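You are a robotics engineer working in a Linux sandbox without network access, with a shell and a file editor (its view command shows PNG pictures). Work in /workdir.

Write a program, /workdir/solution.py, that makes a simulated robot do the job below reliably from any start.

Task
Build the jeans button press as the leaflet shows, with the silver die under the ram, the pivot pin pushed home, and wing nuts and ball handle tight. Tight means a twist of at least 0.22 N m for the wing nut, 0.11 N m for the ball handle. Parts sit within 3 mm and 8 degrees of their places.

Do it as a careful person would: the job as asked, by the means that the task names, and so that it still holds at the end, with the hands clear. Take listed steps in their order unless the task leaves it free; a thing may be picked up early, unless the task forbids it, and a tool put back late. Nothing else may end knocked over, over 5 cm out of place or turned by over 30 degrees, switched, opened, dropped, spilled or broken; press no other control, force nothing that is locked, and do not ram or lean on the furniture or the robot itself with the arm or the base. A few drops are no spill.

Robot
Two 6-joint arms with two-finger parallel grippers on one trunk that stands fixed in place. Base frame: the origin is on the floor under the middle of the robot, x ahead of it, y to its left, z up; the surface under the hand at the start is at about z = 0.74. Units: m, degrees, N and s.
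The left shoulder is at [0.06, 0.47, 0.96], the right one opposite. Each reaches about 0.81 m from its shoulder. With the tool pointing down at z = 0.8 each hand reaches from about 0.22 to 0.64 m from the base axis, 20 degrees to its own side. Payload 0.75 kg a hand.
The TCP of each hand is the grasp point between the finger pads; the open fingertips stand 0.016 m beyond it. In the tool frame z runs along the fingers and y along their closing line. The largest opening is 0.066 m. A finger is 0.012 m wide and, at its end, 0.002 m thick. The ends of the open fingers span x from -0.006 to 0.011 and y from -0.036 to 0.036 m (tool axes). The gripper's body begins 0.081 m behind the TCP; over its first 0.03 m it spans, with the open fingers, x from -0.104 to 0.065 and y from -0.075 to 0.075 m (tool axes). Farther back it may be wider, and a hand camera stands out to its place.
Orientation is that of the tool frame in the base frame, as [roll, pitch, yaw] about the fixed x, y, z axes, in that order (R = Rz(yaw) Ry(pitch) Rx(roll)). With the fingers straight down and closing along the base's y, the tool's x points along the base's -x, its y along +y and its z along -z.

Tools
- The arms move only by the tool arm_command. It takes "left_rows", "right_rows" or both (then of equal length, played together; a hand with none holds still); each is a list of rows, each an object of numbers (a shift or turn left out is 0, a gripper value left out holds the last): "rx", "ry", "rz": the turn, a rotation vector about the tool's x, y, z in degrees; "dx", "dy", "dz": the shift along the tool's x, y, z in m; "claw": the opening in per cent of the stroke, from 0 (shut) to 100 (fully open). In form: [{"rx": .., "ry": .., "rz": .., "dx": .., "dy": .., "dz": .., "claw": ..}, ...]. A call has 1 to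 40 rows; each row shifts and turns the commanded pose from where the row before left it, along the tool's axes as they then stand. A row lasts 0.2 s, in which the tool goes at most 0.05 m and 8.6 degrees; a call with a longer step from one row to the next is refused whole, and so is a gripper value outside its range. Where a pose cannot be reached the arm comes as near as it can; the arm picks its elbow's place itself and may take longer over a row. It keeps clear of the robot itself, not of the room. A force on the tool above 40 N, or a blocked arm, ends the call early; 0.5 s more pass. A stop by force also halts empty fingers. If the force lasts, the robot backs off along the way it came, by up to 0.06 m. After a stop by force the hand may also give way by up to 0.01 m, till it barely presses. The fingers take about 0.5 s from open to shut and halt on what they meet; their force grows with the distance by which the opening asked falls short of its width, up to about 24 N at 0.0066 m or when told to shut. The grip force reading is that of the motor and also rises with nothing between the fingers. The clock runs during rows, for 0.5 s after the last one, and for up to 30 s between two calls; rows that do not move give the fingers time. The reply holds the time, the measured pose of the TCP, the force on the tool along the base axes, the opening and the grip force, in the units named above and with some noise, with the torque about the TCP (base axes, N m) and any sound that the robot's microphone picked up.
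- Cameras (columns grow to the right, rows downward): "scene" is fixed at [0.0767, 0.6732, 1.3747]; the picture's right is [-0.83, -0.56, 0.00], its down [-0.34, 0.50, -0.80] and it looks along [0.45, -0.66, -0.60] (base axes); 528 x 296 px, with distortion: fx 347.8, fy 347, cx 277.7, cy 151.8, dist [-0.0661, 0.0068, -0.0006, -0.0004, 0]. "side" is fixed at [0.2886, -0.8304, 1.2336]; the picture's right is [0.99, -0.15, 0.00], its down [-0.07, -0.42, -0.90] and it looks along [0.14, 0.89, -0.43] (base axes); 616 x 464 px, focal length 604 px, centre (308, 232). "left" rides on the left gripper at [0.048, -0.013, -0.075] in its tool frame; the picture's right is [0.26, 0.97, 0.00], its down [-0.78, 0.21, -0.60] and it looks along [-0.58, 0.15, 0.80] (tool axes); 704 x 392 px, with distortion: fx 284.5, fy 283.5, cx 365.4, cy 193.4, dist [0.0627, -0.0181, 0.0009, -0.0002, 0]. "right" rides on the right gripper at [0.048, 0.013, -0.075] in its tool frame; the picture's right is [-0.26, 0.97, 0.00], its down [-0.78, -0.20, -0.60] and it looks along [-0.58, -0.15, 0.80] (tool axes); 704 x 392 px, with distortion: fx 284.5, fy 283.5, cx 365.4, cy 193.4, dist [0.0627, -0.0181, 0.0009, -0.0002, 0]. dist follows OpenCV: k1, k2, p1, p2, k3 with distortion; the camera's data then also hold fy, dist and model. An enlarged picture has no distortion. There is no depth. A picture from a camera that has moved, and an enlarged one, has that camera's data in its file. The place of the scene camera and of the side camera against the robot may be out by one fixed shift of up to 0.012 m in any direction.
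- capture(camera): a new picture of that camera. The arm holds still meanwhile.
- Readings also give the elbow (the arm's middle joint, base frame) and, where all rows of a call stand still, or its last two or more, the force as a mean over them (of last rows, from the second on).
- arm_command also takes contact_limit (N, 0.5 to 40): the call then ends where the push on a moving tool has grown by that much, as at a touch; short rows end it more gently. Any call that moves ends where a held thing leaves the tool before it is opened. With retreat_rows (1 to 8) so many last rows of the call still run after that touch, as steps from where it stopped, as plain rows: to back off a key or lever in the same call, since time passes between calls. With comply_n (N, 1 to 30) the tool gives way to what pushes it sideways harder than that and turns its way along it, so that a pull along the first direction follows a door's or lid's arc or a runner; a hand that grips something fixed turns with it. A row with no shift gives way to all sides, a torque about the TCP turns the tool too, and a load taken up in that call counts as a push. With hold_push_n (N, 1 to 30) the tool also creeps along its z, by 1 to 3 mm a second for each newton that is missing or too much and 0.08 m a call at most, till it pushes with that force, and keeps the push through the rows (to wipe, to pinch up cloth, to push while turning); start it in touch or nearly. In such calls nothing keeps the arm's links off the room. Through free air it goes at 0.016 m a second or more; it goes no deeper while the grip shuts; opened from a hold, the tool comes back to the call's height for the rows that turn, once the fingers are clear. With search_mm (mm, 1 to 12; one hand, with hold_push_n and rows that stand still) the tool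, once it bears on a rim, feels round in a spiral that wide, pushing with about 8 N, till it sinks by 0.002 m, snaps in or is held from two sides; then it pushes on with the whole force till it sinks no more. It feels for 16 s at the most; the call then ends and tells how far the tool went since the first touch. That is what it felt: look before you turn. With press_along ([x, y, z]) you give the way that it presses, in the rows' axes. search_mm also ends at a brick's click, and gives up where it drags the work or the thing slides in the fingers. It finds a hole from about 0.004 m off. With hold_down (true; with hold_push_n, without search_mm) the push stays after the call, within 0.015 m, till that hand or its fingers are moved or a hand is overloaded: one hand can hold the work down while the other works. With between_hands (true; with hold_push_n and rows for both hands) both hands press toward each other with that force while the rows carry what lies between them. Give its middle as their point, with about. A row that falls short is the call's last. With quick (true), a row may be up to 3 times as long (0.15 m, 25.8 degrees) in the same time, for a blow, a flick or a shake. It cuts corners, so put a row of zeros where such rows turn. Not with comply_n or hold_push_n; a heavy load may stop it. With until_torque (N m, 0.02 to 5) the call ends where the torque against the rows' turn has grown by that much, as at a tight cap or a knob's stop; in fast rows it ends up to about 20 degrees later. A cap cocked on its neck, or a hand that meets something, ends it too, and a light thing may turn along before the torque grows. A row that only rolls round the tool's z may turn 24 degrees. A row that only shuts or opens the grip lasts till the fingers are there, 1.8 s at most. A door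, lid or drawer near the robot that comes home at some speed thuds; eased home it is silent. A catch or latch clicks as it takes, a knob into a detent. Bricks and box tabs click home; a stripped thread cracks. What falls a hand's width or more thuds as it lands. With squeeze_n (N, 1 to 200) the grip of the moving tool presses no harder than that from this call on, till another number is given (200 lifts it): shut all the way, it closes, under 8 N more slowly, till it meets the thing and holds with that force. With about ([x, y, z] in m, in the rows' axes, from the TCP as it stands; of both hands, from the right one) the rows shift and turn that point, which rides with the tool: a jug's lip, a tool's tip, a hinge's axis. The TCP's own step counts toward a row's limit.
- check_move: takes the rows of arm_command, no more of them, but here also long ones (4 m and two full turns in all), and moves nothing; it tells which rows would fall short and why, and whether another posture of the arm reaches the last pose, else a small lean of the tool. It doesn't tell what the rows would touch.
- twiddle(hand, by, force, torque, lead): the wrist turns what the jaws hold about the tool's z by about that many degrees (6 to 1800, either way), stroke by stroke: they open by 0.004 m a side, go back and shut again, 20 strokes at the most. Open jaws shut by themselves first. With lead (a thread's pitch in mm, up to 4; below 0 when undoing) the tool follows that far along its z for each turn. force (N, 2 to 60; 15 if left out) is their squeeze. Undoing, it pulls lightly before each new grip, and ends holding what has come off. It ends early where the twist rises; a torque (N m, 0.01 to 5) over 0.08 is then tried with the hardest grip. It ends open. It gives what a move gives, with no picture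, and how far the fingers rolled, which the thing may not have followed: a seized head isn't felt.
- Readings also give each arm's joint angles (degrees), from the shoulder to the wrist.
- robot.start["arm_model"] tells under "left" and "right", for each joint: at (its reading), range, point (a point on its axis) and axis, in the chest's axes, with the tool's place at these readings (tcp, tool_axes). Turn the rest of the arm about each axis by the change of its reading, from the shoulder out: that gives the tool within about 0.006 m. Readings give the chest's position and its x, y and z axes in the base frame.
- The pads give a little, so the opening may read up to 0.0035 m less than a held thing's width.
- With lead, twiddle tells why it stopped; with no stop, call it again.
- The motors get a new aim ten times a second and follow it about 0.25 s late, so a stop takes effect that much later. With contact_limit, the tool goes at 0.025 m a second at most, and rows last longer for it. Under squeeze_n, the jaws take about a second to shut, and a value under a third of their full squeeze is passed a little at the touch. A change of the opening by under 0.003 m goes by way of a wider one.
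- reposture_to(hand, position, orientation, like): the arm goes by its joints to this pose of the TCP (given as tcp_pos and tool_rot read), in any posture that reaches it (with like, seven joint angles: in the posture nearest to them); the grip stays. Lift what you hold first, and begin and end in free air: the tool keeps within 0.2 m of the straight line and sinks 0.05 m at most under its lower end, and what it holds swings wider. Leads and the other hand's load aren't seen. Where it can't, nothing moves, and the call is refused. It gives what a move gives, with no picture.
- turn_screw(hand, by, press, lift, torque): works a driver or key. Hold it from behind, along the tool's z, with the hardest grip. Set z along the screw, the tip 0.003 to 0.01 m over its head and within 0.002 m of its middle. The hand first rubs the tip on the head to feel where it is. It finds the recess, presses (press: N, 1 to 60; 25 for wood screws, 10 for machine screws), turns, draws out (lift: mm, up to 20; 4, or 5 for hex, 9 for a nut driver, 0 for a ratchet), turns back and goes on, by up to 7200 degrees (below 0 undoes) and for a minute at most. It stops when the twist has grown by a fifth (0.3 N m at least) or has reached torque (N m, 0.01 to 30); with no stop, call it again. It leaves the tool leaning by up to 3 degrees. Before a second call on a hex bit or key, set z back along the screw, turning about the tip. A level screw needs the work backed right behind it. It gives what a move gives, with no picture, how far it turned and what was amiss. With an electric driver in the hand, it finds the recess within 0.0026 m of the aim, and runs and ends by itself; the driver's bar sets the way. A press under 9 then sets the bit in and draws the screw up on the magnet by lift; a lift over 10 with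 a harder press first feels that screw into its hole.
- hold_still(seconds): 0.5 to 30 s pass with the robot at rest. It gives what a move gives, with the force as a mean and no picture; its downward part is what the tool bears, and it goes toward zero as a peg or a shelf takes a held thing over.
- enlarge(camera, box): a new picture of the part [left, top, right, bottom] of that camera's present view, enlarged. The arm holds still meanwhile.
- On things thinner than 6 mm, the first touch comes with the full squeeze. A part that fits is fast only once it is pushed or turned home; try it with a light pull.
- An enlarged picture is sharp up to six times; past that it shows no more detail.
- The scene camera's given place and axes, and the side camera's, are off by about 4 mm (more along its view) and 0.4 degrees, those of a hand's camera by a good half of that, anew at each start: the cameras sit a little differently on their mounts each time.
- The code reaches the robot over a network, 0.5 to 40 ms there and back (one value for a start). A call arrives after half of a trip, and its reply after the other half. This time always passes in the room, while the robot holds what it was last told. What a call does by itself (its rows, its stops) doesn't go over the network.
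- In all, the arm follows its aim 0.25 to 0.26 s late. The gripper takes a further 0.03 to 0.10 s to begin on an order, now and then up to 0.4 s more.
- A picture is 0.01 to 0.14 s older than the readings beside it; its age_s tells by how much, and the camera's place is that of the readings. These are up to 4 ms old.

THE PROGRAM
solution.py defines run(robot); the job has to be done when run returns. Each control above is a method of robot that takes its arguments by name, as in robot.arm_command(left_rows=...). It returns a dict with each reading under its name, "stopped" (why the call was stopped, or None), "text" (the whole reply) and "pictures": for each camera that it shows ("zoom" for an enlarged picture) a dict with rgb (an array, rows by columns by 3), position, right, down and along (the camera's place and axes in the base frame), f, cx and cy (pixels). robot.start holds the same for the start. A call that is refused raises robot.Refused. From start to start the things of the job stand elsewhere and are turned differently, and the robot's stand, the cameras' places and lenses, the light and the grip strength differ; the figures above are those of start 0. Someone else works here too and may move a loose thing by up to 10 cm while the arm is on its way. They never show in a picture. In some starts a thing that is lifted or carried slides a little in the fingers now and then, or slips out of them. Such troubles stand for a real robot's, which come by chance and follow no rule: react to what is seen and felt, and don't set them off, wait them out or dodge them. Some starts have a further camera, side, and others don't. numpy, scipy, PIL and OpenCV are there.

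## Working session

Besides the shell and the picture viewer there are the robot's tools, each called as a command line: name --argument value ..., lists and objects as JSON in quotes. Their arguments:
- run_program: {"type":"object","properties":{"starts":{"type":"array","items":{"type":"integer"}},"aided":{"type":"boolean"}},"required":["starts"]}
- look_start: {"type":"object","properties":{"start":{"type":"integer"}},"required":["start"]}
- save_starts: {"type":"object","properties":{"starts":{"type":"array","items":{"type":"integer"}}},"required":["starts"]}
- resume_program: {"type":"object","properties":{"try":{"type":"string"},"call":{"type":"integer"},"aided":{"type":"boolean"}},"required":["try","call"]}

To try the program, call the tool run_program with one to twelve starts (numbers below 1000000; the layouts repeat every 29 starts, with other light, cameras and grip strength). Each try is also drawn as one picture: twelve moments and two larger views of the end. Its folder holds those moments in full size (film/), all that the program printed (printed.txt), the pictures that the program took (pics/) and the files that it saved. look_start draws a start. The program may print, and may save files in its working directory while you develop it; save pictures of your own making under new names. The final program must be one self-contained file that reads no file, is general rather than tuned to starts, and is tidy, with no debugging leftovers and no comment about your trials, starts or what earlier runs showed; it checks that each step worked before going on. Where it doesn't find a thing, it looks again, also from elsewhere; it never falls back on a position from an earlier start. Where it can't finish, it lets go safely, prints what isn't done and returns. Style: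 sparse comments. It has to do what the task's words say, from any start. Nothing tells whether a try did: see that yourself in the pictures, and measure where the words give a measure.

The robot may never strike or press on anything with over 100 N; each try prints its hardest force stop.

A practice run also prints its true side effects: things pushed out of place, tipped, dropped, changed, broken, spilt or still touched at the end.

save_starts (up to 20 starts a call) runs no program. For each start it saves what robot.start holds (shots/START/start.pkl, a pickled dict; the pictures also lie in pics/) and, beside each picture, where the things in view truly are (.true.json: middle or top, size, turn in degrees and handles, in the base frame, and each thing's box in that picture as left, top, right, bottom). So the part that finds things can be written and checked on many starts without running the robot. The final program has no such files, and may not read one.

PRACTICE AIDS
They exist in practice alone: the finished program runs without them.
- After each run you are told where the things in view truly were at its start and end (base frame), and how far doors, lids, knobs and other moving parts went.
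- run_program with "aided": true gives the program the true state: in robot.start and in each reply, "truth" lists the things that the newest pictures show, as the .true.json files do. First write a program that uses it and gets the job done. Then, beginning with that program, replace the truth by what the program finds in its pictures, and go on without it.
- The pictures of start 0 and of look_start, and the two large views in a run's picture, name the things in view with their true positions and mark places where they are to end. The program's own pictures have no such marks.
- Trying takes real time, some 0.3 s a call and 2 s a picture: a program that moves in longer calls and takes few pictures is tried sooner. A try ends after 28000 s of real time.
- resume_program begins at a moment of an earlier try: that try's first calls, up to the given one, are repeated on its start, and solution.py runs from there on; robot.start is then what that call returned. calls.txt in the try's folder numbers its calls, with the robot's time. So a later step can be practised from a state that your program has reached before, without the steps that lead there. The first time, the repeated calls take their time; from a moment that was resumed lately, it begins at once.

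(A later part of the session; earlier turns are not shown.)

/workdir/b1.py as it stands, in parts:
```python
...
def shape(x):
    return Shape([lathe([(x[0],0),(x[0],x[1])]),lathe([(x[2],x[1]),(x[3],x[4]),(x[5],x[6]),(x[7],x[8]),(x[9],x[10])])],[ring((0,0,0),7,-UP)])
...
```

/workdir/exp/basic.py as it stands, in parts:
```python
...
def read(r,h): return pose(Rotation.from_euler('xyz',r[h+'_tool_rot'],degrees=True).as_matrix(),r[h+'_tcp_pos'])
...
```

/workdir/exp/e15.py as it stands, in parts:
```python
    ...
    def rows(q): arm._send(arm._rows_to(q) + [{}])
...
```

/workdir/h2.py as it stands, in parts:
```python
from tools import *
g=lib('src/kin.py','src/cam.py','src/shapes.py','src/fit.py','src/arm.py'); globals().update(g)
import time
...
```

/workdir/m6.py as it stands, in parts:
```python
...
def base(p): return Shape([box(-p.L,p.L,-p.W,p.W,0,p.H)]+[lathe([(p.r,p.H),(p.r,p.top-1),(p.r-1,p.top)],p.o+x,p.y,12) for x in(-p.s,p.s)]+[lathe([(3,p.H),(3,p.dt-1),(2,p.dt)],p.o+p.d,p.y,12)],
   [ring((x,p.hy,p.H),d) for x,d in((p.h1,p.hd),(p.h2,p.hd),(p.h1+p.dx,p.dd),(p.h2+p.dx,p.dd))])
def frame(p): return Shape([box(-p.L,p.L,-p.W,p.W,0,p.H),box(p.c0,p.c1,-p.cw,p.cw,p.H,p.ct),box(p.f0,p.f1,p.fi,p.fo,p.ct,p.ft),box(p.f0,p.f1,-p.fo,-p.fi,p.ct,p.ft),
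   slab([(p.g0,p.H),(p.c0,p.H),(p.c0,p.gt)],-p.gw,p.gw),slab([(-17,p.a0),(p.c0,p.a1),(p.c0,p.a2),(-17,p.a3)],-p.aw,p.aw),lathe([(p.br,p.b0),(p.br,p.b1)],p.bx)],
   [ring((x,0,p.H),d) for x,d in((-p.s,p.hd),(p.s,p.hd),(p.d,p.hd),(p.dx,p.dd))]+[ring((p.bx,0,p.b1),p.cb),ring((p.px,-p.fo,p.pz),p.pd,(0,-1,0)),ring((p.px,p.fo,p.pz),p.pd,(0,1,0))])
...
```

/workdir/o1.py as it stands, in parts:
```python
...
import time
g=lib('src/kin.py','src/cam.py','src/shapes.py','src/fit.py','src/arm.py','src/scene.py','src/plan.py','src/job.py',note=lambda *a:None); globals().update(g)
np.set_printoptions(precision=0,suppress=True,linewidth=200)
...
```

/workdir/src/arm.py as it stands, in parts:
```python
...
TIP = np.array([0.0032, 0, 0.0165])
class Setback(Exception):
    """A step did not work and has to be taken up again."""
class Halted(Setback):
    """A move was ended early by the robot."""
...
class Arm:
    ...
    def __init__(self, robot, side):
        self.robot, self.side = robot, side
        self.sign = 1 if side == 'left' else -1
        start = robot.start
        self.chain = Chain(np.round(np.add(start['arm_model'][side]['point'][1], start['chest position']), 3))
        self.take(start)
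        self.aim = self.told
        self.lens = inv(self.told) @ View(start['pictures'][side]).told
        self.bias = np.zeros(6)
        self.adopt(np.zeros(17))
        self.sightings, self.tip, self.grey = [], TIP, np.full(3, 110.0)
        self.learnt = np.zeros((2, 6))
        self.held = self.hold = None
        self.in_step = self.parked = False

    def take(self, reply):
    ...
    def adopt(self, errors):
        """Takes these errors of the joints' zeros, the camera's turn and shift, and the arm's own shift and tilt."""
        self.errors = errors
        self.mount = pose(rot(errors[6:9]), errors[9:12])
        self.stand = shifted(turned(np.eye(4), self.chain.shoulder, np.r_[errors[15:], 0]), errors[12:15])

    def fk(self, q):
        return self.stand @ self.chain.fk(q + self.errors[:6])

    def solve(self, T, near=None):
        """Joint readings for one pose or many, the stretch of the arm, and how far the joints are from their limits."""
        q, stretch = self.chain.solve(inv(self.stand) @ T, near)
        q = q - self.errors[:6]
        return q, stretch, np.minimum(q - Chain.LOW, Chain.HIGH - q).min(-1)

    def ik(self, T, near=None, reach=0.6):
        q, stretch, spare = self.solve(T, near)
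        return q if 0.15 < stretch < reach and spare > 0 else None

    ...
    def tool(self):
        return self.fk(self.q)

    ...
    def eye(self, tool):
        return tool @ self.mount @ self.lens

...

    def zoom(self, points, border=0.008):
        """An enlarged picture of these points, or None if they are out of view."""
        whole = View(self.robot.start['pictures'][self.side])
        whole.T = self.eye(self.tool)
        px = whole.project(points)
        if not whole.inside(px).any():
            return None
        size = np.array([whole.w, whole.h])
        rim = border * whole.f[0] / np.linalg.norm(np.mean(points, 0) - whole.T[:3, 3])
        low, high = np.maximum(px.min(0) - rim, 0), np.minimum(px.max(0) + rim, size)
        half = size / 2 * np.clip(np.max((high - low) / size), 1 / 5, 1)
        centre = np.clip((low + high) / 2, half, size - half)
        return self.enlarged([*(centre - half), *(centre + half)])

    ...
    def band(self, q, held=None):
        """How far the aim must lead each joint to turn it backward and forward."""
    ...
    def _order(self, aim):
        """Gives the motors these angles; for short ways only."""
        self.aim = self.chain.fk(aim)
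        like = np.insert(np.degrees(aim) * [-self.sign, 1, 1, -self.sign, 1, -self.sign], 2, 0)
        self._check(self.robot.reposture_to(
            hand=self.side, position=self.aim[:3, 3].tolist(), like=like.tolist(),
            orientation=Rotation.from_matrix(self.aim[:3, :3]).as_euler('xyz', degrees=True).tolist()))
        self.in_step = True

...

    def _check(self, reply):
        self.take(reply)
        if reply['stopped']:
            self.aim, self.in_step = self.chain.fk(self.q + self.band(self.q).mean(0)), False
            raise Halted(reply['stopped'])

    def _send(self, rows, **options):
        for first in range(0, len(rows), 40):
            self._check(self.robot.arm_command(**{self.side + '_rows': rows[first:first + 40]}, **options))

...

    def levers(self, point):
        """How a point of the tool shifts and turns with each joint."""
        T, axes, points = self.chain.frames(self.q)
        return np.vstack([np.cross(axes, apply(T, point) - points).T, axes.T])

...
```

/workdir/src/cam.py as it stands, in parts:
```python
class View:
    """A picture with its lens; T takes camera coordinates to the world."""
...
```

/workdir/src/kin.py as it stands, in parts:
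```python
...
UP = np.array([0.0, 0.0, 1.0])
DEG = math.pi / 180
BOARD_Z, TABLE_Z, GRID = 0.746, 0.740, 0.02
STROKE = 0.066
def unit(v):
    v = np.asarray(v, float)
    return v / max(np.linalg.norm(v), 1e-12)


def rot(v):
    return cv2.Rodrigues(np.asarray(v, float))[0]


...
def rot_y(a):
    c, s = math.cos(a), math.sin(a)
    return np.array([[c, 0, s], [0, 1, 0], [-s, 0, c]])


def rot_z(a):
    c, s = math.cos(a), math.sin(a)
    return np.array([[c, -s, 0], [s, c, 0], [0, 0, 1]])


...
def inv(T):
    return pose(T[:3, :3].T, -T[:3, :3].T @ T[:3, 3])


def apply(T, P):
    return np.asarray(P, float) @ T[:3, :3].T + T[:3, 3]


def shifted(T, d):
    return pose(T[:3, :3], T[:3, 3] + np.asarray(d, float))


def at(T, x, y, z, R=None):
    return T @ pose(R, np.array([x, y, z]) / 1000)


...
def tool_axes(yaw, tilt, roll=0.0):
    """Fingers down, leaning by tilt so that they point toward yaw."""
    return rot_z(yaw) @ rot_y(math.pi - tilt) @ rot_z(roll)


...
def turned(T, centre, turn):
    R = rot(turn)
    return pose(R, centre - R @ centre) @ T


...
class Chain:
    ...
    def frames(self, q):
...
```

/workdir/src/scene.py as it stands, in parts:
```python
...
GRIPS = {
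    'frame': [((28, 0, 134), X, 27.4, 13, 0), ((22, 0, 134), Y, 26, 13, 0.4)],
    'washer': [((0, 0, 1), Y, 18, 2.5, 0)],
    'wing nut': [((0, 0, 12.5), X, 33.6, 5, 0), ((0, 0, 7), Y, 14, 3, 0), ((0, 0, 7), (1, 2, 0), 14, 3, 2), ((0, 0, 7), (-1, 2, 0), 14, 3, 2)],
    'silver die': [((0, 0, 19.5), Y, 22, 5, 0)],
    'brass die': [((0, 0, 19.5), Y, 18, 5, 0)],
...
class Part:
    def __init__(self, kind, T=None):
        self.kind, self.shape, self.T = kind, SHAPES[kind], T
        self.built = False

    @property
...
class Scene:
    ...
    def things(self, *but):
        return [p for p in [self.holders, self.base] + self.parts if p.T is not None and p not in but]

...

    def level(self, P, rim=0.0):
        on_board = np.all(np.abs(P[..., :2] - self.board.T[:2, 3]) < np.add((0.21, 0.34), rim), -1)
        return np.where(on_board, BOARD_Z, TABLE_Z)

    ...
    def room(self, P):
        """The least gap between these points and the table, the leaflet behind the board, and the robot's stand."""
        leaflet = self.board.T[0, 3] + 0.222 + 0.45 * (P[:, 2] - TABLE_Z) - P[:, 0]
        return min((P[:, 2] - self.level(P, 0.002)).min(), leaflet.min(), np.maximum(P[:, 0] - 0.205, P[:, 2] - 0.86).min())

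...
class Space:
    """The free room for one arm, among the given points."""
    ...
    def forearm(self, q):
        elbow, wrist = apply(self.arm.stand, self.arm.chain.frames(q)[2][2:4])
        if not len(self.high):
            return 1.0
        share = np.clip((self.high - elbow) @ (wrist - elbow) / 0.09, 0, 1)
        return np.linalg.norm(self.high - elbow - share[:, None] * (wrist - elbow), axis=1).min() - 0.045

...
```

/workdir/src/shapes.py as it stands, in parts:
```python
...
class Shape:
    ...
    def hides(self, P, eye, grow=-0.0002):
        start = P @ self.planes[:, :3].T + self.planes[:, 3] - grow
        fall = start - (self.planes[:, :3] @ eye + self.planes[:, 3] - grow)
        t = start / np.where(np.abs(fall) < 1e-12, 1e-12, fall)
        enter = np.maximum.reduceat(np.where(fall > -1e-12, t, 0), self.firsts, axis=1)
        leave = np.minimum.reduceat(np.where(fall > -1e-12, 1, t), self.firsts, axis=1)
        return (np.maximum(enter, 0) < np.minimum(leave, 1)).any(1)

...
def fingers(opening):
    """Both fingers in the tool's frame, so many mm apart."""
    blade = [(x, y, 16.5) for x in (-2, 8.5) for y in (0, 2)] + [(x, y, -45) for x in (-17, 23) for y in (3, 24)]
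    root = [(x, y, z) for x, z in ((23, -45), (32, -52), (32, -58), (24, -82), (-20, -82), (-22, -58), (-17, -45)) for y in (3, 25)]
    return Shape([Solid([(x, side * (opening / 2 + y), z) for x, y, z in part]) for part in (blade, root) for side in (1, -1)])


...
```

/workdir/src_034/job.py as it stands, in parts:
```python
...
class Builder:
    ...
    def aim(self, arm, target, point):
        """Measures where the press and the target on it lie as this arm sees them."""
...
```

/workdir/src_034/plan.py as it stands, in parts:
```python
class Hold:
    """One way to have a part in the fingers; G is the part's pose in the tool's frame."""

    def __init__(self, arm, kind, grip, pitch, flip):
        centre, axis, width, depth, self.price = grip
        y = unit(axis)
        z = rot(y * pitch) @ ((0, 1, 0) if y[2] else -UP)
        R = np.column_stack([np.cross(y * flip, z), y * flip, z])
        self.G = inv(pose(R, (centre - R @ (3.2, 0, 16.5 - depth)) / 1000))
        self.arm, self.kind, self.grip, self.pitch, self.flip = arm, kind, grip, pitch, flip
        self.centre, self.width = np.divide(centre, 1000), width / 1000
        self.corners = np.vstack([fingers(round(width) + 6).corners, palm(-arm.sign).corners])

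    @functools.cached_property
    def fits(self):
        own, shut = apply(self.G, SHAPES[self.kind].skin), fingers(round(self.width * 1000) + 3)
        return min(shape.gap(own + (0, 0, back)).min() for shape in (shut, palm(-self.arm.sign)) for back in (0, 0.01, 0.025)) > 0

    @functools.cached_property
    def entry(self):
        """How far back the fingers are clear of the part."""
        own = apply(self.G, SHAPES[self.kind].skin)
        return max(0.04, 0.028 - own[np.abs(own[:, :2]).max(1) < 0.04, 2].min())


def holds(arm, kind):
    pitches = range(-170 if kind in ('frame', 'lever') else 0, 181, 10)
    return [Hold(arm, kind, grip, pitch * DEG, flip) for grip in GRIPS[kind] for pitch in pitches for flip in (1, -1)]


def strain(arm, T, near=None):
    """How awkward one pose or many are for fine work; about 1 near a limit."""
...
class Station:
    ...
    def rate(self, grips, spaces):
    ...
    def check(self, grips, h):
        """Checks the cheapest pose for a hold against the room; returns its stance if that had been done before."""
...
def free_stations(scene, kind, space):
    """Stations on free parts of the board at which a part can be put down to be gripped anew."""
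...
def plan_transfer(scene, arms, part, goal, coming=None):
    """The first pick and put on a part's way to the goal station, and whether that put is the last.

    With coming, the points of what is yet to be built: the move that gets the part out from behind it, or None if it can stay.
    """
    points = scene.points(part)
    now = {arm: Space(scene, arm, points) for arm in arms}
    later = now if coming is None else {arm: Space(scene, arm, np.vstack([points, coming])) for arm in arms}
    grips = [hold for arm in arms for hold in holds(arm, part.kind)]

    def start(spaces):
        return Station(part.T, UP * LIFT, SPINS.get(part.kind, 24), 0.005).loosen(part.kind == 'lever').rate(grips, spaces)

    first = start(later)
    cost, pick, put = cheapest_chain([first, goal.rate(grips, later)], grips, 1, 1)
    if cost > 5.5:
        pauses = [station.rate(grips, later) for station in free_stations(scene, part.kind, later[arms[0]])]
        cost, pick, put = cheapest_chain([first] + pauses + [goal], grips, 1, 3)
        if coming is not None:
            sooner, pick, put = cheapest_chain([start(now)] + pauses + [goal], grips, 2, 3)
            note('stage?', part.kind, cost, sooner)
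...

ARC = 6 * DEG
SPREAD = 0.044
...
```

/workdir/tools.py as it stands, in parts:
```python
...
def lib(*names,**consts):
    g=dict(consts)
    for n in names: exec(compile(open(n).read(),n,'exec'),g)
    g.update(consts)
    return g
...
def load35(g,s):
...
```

```bash
cd /workdir; rm -rf src_036; cp -r src src_036; python - <<'EOF'
s=open('src/plan.py').read()

s=s.replace('''    grips = [hold for arm in arms for hold in holds(arm, part.kind)]

''','''    grips = [hold for arm in arms for hold in holds(arm, part.kind)]
    for hold in grips:
        hold.price += 1.2 * sum(hold.resembles(other) for other in part.failed)

''')
s=s.replace('''    @functools.cached_property
    def fits(self):''','''    def resembles(self, other):
        return (self.arm, self.grip, self.flip) == (other.arm, other.grip, other.flip) and abs(self.pitch - other.pitch) < 15 * DEG

    @functools.cached_property
    def fits(self):''')
a=s.index("ARC = 6 * DEG")
s=s[:a]+'''def plan_put(scene, part, hold):
    """A stance at which a held part can be put down out of the way."""
    spaces = {hold.arm: Space(scene, hold.arm, scene.points(part))}
    stations = [station.rate([hold], spaces) for station in free_stations(scene, part.kind, spaces[hold.arm])]
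    while True:
        station = min(stations, key=lambda station: station.costs.min() + station.price, default=None)
        if station is None or station.costs.min() == math.inf:
            raise Setback('no place to put the %s down' % part.kind)
        stance = station.check([hold], 0)
        if stance:
            return stance


ARC = 6 * DEG
SPREAD = 0.044
BLADE, CRANK = TIP - (0, 0, 0.0035), 0.0135
TURNING = {'wing nut': ((0, 0, 11), Y, 14, 7.5, 0), 'ball': GRIPS['ball'][0]}


def arc(space, T, q, S, opening, steps, margin=0.003):
    """Joint waypoints that take the tool from T clockwise round the z axis of S as far as there is room."""
    path = []
    for k in range(1, steps + 1):
        U = turned(T, S[:3, 3], -S[:3, 2] * k * ARC)
        before, q = q, space.arm.ik(U, q, 0.59)
        if q is None or np.abs(q - before).max() > 0.4 or abs(q[4]) < 14 * DEG or min(space.gap(U, opening), space.forearm(q)) < margin:
            break
        path.append(q)
    return path


class Orbit:
    """An arc round a screw's axis along which an arm can turn the part with one hold: from the spin high down to low."""

    def __init__(self, hold, high, path, price):
        self.hold, self.high, self.low, self.path, self.price = hold, high, high - ARC * (len(path) - 1), path, price

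    def pose(self, S, spin):
        return S @ pose(rot_z(spin)) @ inv(self.hold.G)

    def joints(self, S, spin):
        return self.hold.arm.solve(self.pose(S, spin), self.path[int(np.clip((self.high - spin) / ARC, 0, len(self.path) - 1))])[0]

    def way(self, S, start, end, skew=np.zeros(3)):
        shares = np.linspace(0, 1, 2 + int(abs(end - start) / ARC))[1:]
        return [self.joints(shifted(S, skew * share), start + (end - start) * share) for share in shares]

    def stroke(self, wings):
        """Where a stroke on wings at this spin begins, and how far it turns them: the fingers' edges bear on them from 25 degrees on."""
        first = self.high - (self.high - wings - 5 * DEG) % math.pi
        start, ahead = max(((min(spin - 15 * DEG, self.high), spin - 5 * DEG) for spin in (first, first + math.pi)),
                           key=lambda option: option[1] - self.low - 9 * (option[1] - option[0] > 24 * DEG))
        return start, ahead - 25 * DEG - self.low


def above(spaces, S):
    return [Space(space.scene, space.arm, space.points[space.points[:, 2] > S[2, 3] + 0.009]) for space in spaces]


def orbits(spaces, kind, S):
    found = []
    for space, pitch, flip in itertools.product(above(spaces, S), (0, 6, 12, 18, 24, 30, 37, 45, 55), (1, -1)):
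        hold = Hold(space.arm, kind, TURNING[kind], pitch * DEG, flip)
        poses = np.array([S @ pose(rot_z(-k * ARC)) @ inv(hold.G) for k in range(60)])
        cost, (q, stretch, spare) = strain(space.arm, poses), space.arm.solve(poses)
        _, far, left = space.arm.solve(poses @ pose(None, (0, 0, -0.035)))
        cost[(stretch > 0.587) | (far > 0.594) | (np.minimum(spare, left) < 4 * DEG)] = np.inf
        cost += [c < 4 and 4 * max(1.4 - 200 * min(space.gap(T, SPREAD), space.forearm(j)), 0) ** 2 for c, T, j in zip(cost, poses, q)]
        for limit in (1.5, 4):
            linked = (np.abs(q - np.roll(q, -1, 0)).max(1) < 0.3) & (cost < limit) & np.roll(cost < limit, -1)
            for first in np.flatnonzero(linked & ~np.roll(linked, 1)):
                k = (first + np.arange(min(np.argmin(np.roll(linked, -first)), 50) + 1)) % 60
                if len(k) > 4:
                    found.append(Orbit(hold, -first * ARC, q[k], cost[k].mean() + 0.3 * cost[k].max() + 0.03 * max(pitch - 24, 0)))
    if not found:
        raise Setback('no way to turn the ' + kind)
    return found


def plan_flick(spaces, S):
    """An arm and its pose at which the shut fingertips stand over the hub of a wing nut that is home, with room to circle."""
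    options = []
    for space, tilt, yaw, roll in itertools.product(above(spaces, S), range(0, 46, 9), (0, -25, 25, -50, 50), range(0, 360, 20)):
        out = S[:3, 3] - space.arm.chain.shoulder
        R = tool_axes(math.atan2(out[1], out[0]) + yaw * DEG, tilt * DEG, roll * DEG)
        lowest = ((fingers(0).corners - BLADE) @ R[2]).min()
        T = pose(R, S[:3, 3] + UP * (0.0095 - lowest) - R @ BLADE)
        options.append([float(strain(space.arm, shifted(T, UP * 0.005))) + (tilt / 40) ** 2 - 100 * lowest, False, space, T])
    while True:
        option = min(options, key=lambda option: option[0])
        cost, checked, space, T = option
        if cost == math.inf:
            raise Setback('no way to spin the wing nut')
        if checked:
            return space.arm, T
        gap = min(space.gap(shifted(T, rot_z(k * math.pi / 4)[:, 0] * CRANK + UP * rise), 0) for k in range(8) for rise in (0, 0.03))
        option[:2] = cost + max(1 - gap / 0.009, 0) ** 2 * 3 if min(gap, space.forearm(space.arm.solve(T)[0])) > 0.002 else math.inf, True


def plan_pinch(spaces, frame):
    """An arm and a pose, in the frame's axes, whose fingers span the head of the pin, when home, and the far cheek beside its tip."""
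    options = []
    for space, pitch, flip in itertools.product(spaces, range(-90, 91, 10), (1, -1)):
        out = rot_y(pitch * DEG) @ UP
        y = unit(5 * out + (0, 46, 0)) * flip
        z = -unit(out - y * (out @ y))
        R = np.column_stack([np.cross(y, z), y, z])
        local = pose(R, ((28, -9.5, 158.2) + 3.5 * out - R @ (3.2, 0, 16.5)) / 1000)
        T = frame @ local
        q = space.arm.ik(shifted(T, -T[:3, 2] * 0.04), space.arm.solve(T)[0])
        if q is not None and min(space.gap(T, STROKE), space.forearm(q)) > 0.001:
            options.append((float(strain(space.arm, T)), space.arm, local, q))
    if min([math.inf] + [option[0] for option in options]) == math.inf:
        raise Setback('no way to push the pin')
    return min(options, key=lambda option: option[0])[1:]
'''
open('src/plan.py','w').write(s)

s=open('src/scene.py').read()
s=s.replace("""        self.built = False
""","""        self.built = self.doubtful = False
        self.failed = []
""")
s=s.replace("""    'washer': [((0, 0, 1), Y, 18, 2.5, 0)],""","""    'washer': [((0, 0, 1), Y, 18, 3.5, 0), ((0, 0, 1), Y, 18, 0.5, 3)],""")
s=s.replace('''    def level(self, P''','''    def hidden(self, point, eye):
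        return any(p.shape.hides(apply(inv(p.T), [point]), apply(inv(p.T), eye))[0] for p in self.things())

    def level(self, P''')
open('src/scene.py','w').write(s)

s=open('src/arm.py').read()
s=s.replace('''        self._check(self.robot.reposture_to(
            hand=self.side, position=self.aim[:3, 3].tolist(), like=like.tolist(),
            orientation=Rotation.from_matrix(self.aim[:3, :3]).as_euler('xyz', degrees=True).tolist()))
''','''        self._call(self.robot.reposture_to, hand=self.side, position=self.aim[:3, 3].tolist(), like=like.tolist(),
                   orientation=Rotation.from_matrix(self.aim[:3, :3]).as_euler('xyz', degrees=True).tolist())
''')
s=s.replace('''    def _check(self, reply):
        self.take(reply)
        if reply['stopped']:
            self.aim, self.in_step = self.chain.fk(self.q + self.band(self.q).mean(0)), False
            raise Halted(reply['stopped'])
''','''    def _call(self, control, **arguments):
        try:
            reply = control(**arguments)
            self.take(reply)
            reason = reply['stopped']
        except self.robot.Refused as refusal:
            reason = 'refused: %s' % refusal
        if reason:
            self.aim, self.in_step = self.chain.fk(self.q + self.band(self.q).mean(0)), False
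            raise Halted(reason)
''')
s=s.replace("self._check(self.robot.arm_command(**{self.side + '_rows': rows[first:first + 40]}, **options))","self._call(self.robot.arm_command, **{self.side + '_rows': rows[first:first + 40]}, **options)")
s=s.replace('''    def zoom(self, points, border=0.008):
        """An enlarged picture of these points, or None if they are out of view."""
        whole = View(self.robot.start['pictures'][self.side])
        whole.T = self.eye(self.tool)
''','''    def outlook(self, tool):
        """The view that the camera would have from this pose of the tool."""
        view = View(self.robot.start['pictures'][self.side])
        view.T = self.eye(tool)
        return view

    def zoom(self, points, border=0.008):
        """An enlarged picture of these points, or None if they are out of view."""
        whole = self.outlook(self.tool)
''')
s=s.replace('''    def levers(self, point):''','''    def reaching(self, point, goal):
        """Joint angles that bring a point of the tool to a nearby goal and leave the shoulder alone."""
        q = self.q
        for _ in range(3):
            T, axes, points = self.chain.frames(q)
            J = np.cross(axes, apply(T, point) - points).T * (1, 0, 1, 1, 1, 0)
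            q = q + J.T @ np.linalg.solve(J @ J.T + 1e-5 * np.eye(3), goal - apply(self.fk(q), point))
        return q

    def levers(self, point):''')
s=s.replace("self.held = self.hold = None","self.held = self.hold = self.stance = None")
open('src/arm.py','w').write(s)
EOF
cat > p4.py <<'EOF'
"""firm stroke coverage, flick poses and ball orbits for the base positions"""
from tools import *
import time
np.set_printoptions(precision=1,suppress=True,legacy='1.25')
def note(*a): pass
def stash(**k): pass
g=lib(*[f'src/{n}.py' for n in 'kin cam shapes fit arm scene plan'.split()],note=note,stash=stash); globals().update(g)
arms,views,truth,sc=load35(g,5); arms=list(arms.values())
for a in arms: a.adopt(np.zeros(17))
for x,y in ((.479,-.02),(.529,-.07),(.479,.03),(.479,.13),(.479,-.12),(.529,.03),(.429,.08),(.429,-.12),(.529,-.02),(.529,.13),(.529,-.12)):
    sc=Scene(); sc.base.T=pose(rot_z(-math.pi/2),(x,y,BOARD_Z)); sc.board.T=sc.holders.T=pose(None,(x+.0026,y,BOARD_Z)); sc.frame.T=at(sc.base.T,5,13,20)
    sp=[Space(sc,a,sc.points()) for a in arms]; out=[]
    for sx in (-80,90):
        S=at(sc.base.T,sx,13,31.9); t=time.time()
        ch=orbits(sp,'wing nut',S); best=[max(ch,key=lambda o:min(o.stroke(w)[1]/DEG,45)-8*o.price) for w in np.radians(range(0,180,15))]
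        gains=[int(o.stroke(w)[1]/DEG) for o,w in zip(best,np.radians(range(0,180,15)))]
        a,T=plan_flick(sp,S)
        print(x,y,sx,gains,'price',round(max(o.price for o in best),1),'| flick',a.side,round(math.degrees(math.acos(-T[2,2]))),np.round(np.degrees(a.solve(T)[0])),round(float(strain(a,T)),1),round(time.time()-t,1))
    sc.parts[10].T=at(sc.frame.T,-40.2,0,148.2); sp=[Space(sc,a,sc.points()) for a in arms]
    ch=orbits(sp,'ball',at(sc.parts[10].T,-72,0,7.7)); o=max(ch,key=lambda o:(o.high-o.low)/DEG-20*o.price)
    print('     ball',o.hold.arm.side,round(o.hold.pitch/DEG),o.hold.flip,round((o.high-o.low)/DEG),round(o.price,1))
EOF
python p4.py
```

```text
0.479 -0.02 -80 [5, 20, 35, 50, 52, 80, 95, 25, 40, -40, -24, -9] price 2.3 | flick left 18 [-41.  48.  67. -11.  50. 134.] 0.0 0.3
0.479 -0.02 90 [17, 31, 47, 61, 77, -33, -18, -4, 10, 20, -12, 2] price 2.3 | flick right 18 [ 34.  45.  73.  18.  54. 155.] 0.0 1.6
     ball left 24 -1 144 0.6
0.529 -0.07 -80 [-24, -9, 4, 20, 34, 44, 47, 74, 34, -70, -54, -39] price 2.1 | flick left 36 [-44.  52.  65.   0.  28.  79.] 0.1 0.2
0.529 -0.07 90 [23, 38, 53, 67, -55, -40, -24, -10, 4, 19, -6, 8] price 2.2 | flick right 27 [  28.   40.   84.   23.   34. -106.] 0.1 1.5
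     ball left 45 -1 96 1.2
0.479 0.03 -80 [29, 44, 53, 68, 83, 104, 113, 20, 34, -16, -1, 13] price 2.3 | flick left 18 [-37.  41.  79. -12.  44. 135.] 0.0 0.8
0.479 0.03 90 [10, 25, 41, 55, -49, -33, -18, -3, 10, 25, -19, -4] price 2.2 | flick right 18 [ 38.  51.  59.  17.  60. 157.] 0.1 0.6
     ball left 0 1 300 1.0
0.479 0.13 -80 [47, 50, 65, 80, 95, 110, 137, 43, -13, 1, 17, 32] price 1.2 | flick left 18 [-28.  32.  97. -14.  36. 139.] 0.0 1.1
0.479 0.13 90 [40, 56, -78, -63, -49, -33, -18, -3, 10, 25, 28, 25] price 2.6 | flick right 36 [ 49.  52.  64.   0.  28. 119.] 0.1 1.5
     ball left 6 1 300 0.1
0.479 -0.12 -80 [-18, -3, 10, 26, 34, 50, 65, 79, 28, -64, -48, -33] price 2.0 | flick left 36 [-50.  52.  64.   0.  28.  99.] 0.1 1.3
0.479 -0.12 90 [29, 44, 59, 73, 83, 98, -30, -15, -1, 13, 29, 43] price 1.2 | flick right 27 [21. 34. 96. 36. 41. 94.] 0.1 1.8
     ball right 45 -1 114 1.2
0.529 0.03 -80 [-6, 8, 23, 38, 53, 68, 83, 14, 34, -51, -37, -22] price 2.4 | flick left 18 [-34.  49.  64. -11.  51. 133.] 0.0 0.3
0.529 0.03 90 [16, 32, 47, -63, -49, -33, -18, -3, 10, 25, -12, 1] price 2.2 | flick right 27 [ 36.  51.  63.  19.  44. 139.] 0.1 0.4
     ball left 37 -1 144 0.9
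0.429 0.08 -80 [47, 50, 65, 80, 95, 110, 137, 20, 22, 8, 22, 38] price 2.2 | flick left 18 [-36.  30. 100. -15.  34. 140.] 0.0 1.1
0.429 0.08 90 [5, 20, 35, 49, -48, -33, -18, -3, 10, 25, 34, -9] price 2.1 | flick right 18 [ 45.  52.  58.  17.  60. 158.] 0.2 0.9
     ball left 6 -1 300 0.1
0.429 -0.12 -80 [0, 14, 28, 44, 52, 56, 83, 38, 40, -46, -30, -15] price 1.9 | flick left 27 [ -53.   50.   65.   -0.   38. -100.] 0.1 1.3
0.429 -0.12 90 [22, 37, 53, 67, 76, 92, 107, 121, -1, 14, 28, 43] price 1.4 | flick right 27 [ 23.  28. 107.  40.  38.  88.] 0.1 1.8
     ball right 37 -1 138 1.0
0.529 -0.02 -80 [-12, 2, 17, 32, 47, 50, 65, 25, 34, -58, -43, -28] price 2.1 | flick left 27 [-41.  49.  67.   0.  37.  99.] 0.1 0.2
0.529 -0.02 90 [23, 38, 47, 61, -49, -33, -18, -4, 10, 20, -6, 8] price 2.3 | flick right 27 [  33.   45.   75.   21.   38. -103.] 0.1 1.0
     ball left 37 -1 114 0.9
0.529 0.13 -80 [35, 50, 53, 68, 83, 92, 113, 7, 22, -9, 4, 20] price 2.5 | flick left 18 [-22.  43.  76. -19.  52. -34.] 0.0 1.1
0.529 0.13 90 [11, -111, -97, -81, -66, -51, -36, -21, -7, 7, 22, -4] price 2.8 | flick left 36 [ -51.   59.   50.   37.   57. -157.] 0.7 1.3
     ball left 0 1 300 0.6
0.529 -0.12 -80 [-36, -21, -6, 8, 22, 20, 17, 2, 16, -82, -66, -51] price 2.8 | flick right 36 [ 51.  59.  50. -37.  57. 136.] 0.7 1.0
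0.529 -0.12 90 [29, 44, 59, 73, 89, -75, -60, -45, -31, -16, 0, 14] price 0.8 | flick right 27 [ 23.  36.  93.  27.  31. 129.] 0.1 1.8
     ball right 45 -1 84 1.3
```

```bash
cd /workdir; python - <<'EOF'
s=open('src/plan.py').read()
s=s.replace("def __init__(self, arm, kind, grip, pitch, flip):","def __init__(self, arm, kind, grip, pitch, flip, lean=0.0):")
s=s.replace("""        R = np.column_stack([np.cross(y * flip, z), y * flip, z])
        self.G = inv(pose(R, (centre - R @ (3.2, 0, 16.5 - depth)) / 1000))""","""        R = np.column_stack([np.cross(y * flip, z), y * flip, z]) @ rot([lean, 0, 0])
        self.G = inv(pose(R, (centre - R @ (3.2, 0, 16.5 - depth + 7 * abs(lean))) / 1000))""")
s=s.replace("self.arm, self.kind, self.grip, self.pitch, self.flip = arm, kind, grip, pitch, flip","self.arm, self.kind, self.grip, self.pitch, self.flip, self.lean = arm, kind, grip, pitch, flip, lean")
s=s.replace("""    for space, pitch, flip in itertools.product(above(spaces, S), (0, 6, 12, 18, 24, 30, 37, 45, 55), (1, -1)):
        hold = Hold(space.arm, kind, TURNING[kind], pitch * DEG, flip)""","""    leans = LEANS if kind == 'wing nut' else (0,)
    for space, pitch, flip, lean in itertools.product(above(spaces, S), (0, 6, 12, 18, 24, 30, 37, 45, 55), (1, -1), leans):
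        hold = Hold(space.arm, kind, TURNING[kind], pitch * DEG, flip, lean * DEG)""")
s=s.replace("min(space.gap(T, SPREAD), space.forearm(j))","min(space.gap(T, hold.width + SLACK), space.forearm(j))")
s=s.replace("SPREAD = 0.044\n","SLACK = 0.012\nLEANS = (0, -12, 12, -24, 24)\n")
s=s.replace("+ 0.03 * max(pitch - 24, 0)))","+ 0.03 * max(pitch - 24, 0) + (lean / 20) ** 2))")
open('src/plan.py','w').write(s)
s=open('p4.py').read()
s=s.replace("print(x,y,sx,gains,'price',round(max(o.price for o in best),1),'| flick',a.side,round(math.degrees(math.acos(-T[2,2]))),np.round(np.degrees(a.solve(T)[0])),round(float(strain(a,T)),1),round(time.time()-t,1))",
"print(x,y,sx,' '.join(f'{g}({round(o.hold.pitch/DEG)},{round(o.hold.lean/DEG)})' for g,o in zip(gains,best)),'price',round(max(o.price for o in best),1),round(time.time()-t,1))")
s=s[:s.index("    sc.parts[10].T=at")]
s=s.replace("((.479,-.02),(.529,-.07),(.479,.03),(.479,.13),(.479,-.12),(.529,.03),(.429,.08),(.429,-.12),(.529,-.02),(.529,.13),(.529,-.12))","((.479,-.02),(.529,-.07),(.479,.13),(.479,-.12),(.529,.03),(.429,.08))")
open('p5.py','w').write(s)
EOF
python p5.py
```

```text
0.479 -0.02 -80 53(12,-12) 44(24,12) 58(24,12) 50(24,0) 52(18,0) 80(24,0) 95(24,0) 110(30,0) 94(24,12) 80(18,24) 47(6,-24) 44(6,-12) price 1.8 2.2
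0.479 -0.02 90 40(30,-12) 44(18,12) 47(24,0) 61(24,0) 77(30,0) 74(24,-12) 89(24,-12) 67(18,24) 82(12,-24) 25(45,0) 47(12,-24) 49(24,-24) price 3.0 2.8
0.529 -0.07 -80 35(0,24) 38(12,-24) 46(24,24) 62(24,-24) 47(30,-12) 44(37,0) 59(37,0) 74(37,0) 70(37,12) 50(24,24) 46(18,-24) 37(6,-24) price 3.0 0.9
0.529 -0.07 90 53(30,-12) 50(18,12) 53(24,0) 67(24,0) 71(24,-12) 85(24,-12) 53(18,24) 67(18,24) 34(45,12) 37(55,-24) 41(18,-24) 37(30,-12) price 2.7 4.4
0.479 0.13 -80 47(24,0) 50(18,0) 65(18,0) 80(18,0) 95(18,0) 110(18,0) 137(24,0) 92(12,12) 124(18,12) 98(0,24) 41(24,12) 49(12,-12) price 1.7 4.0
0.479 0.13 90 76(37,-12) 56(37,0) 41(37,12) 61(37,12) 47(30,24) 32(6,-24) 23(55,24) 38(55,24) 40(55,-12) 37(55,0) 47(37,-12) 49(30,-12) price 4.3 4.6
0.479 -0.12 -80 23(24,24) 38(24,24) 47(24,24) 44(37,-12) 53(37,-12) 50(37,0) 65(37,0) 79(37,0) 64(30,12) 55(24,24) 46(12,-24) 26(0,-24) price 3.2 3.5
0.479 -0.12 90 47(24,12) 44(24,0) 59(24,0) 73(24,0) 83(30,0) 98(30,0) 95(24,-12) 110(24,-12) 100(30,24) 44(55,-24) 40(55,-12) 43(55,0) price 2.7 4.3
0.529 0.03 -80 53(6,-12) 56(12,-12) 53(24,-12) 68(24,-12) 53(24,0) 68(24,0) 83(24,0) 97(30,0) 82(24,12) 62(12,24) 77(12,24) 49(6,-24) price 1.9 1.0
0.529 0.03 90 64(30,-12) 50(37,12) 47(37,0) 49(24,-12) 47(24,-24) 62(24,-24) 58(12,24) 31(45,24) 34(55,-12) 31(55,0) 35(30,-12) 49(30,-12) price 2.9 1.2
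0.429 0.08 -80 47(24,0) 50(18,0) 65(18,0) 80(18,0) 95(18,0) 110(18,0) 137(24,0) 92(12,12) 124(18,12) 121(12,24) 41(24,-12) 49(12,-12) price 1.8 4.6
0.429 0.08 90 64(30,-12) 79(30,-12) 53(30,12) 49(24,0) 53(24,-12) 67(24,-12) 53(18,24) 67(18,24) 46(45,24) 50(45,12) 40(37,0) 49(30,-12) price 2.9 4.3
```

```bash
cd /workdir; grep -n "SPREAD\|SLACK\|LEANS" src/plan.py src/job.py | cut -c1-140; tail -45 src/find.py | head -12; cat exp/aided.py | head -30
```

```text
src/plan.py:239:SLACK = 0.012
src/plan.py:240:LEANS = (0, -12, 12, -24, 24)
src/plan.py:287:    leans = LEANS if kind == 'wing nut' else (0,)
src/plan.py:294:        cost += [c < 4 and 4 * max(1.4 - 200 * min(space.gap(T, hold.width + SLACK), space.forearm(j)), 0) ** 2 for c, T, j 
src/job.py:364:        arm.jaws(SPREAD)
src/job.py:424:            arm.jaws(SPREAD)
            if total.max() / count > best[0]:
                best = total.max() / count, shifted(T, moves[total.argmax()])
        return best

    def rate(self, kind, T):
        """Fits a part there; returns how much speaks for it, the share of its edges found, and its pose."""
        shape = SHAPES[kind]
        centre = apply(T, shape.middle)
        views = self.facing(centre + UP * 0.004)
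        blockers = [(part.shape, part.T, 0.001 if part.shape.radius < 0.06 else -0.0002) for part in self.scene.things()]
        if not views or any(other.gap(apply(inv(U) @ T, shape.skin)).min() < -0.002 for other, U, _ in blockers):
            return -1, 0, T


def survey_pose(arm, x, y, spin):
    point = np.array([x, y, BOARD_Z])
    for slant, yaw, distance in itertools.product((12, 20, 28, 36, 44), (0, 15, 30), (0.31, 0.35, 0.39)):
        T = arm.facing(point, distance, -yaw * DEG * arm.sign, slant * DEG, spin * DEG * arm.sign)
        q = arm.ik(T, reach=0.58)
        if q is not None and T[2, 3] > 0.97:
            return q


def setup(robot):
    b = Builder(robot); sc = b.scene
    for arm in b.arms:
        arm.resync()
        arm.drive([b.parking(arm)]); arm.parked = True
    c = np.array(robot.known['press base']['centre'])
    cw = np.array([round((c[0] + .013) / .02) * .02 - .013, round(c[1] / .02) * .02, BOARD_Z]); off = (cw - c) * (1, 1, 0)
    seen_views = []
    for arm in b.arms:
        views = []
        for x, y, spin in [(-.14, .22, 0), (.1, .2, 0), (.0, .0, 0), (-.14, 0, 0), (-.08, .05, 100), (-.03, .15, -110)]:
            q = survey_pose(arm, c[0] + x, c[1] + y * arm.sign, spin)
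            if q is None: continue
            arm.drive([q], pace=0.045, rest=True)
            views += [arm.look(), arm.enlarged([176, 0, 528, 196])]
        arm.drive([b.parking(arm)], pace=0.045)
        for v in views: arm.sight(v)
        arm.gauge_lens(views); arm.calibrate()
        views = [arm.locate(v) for v in views[1::2]]
```

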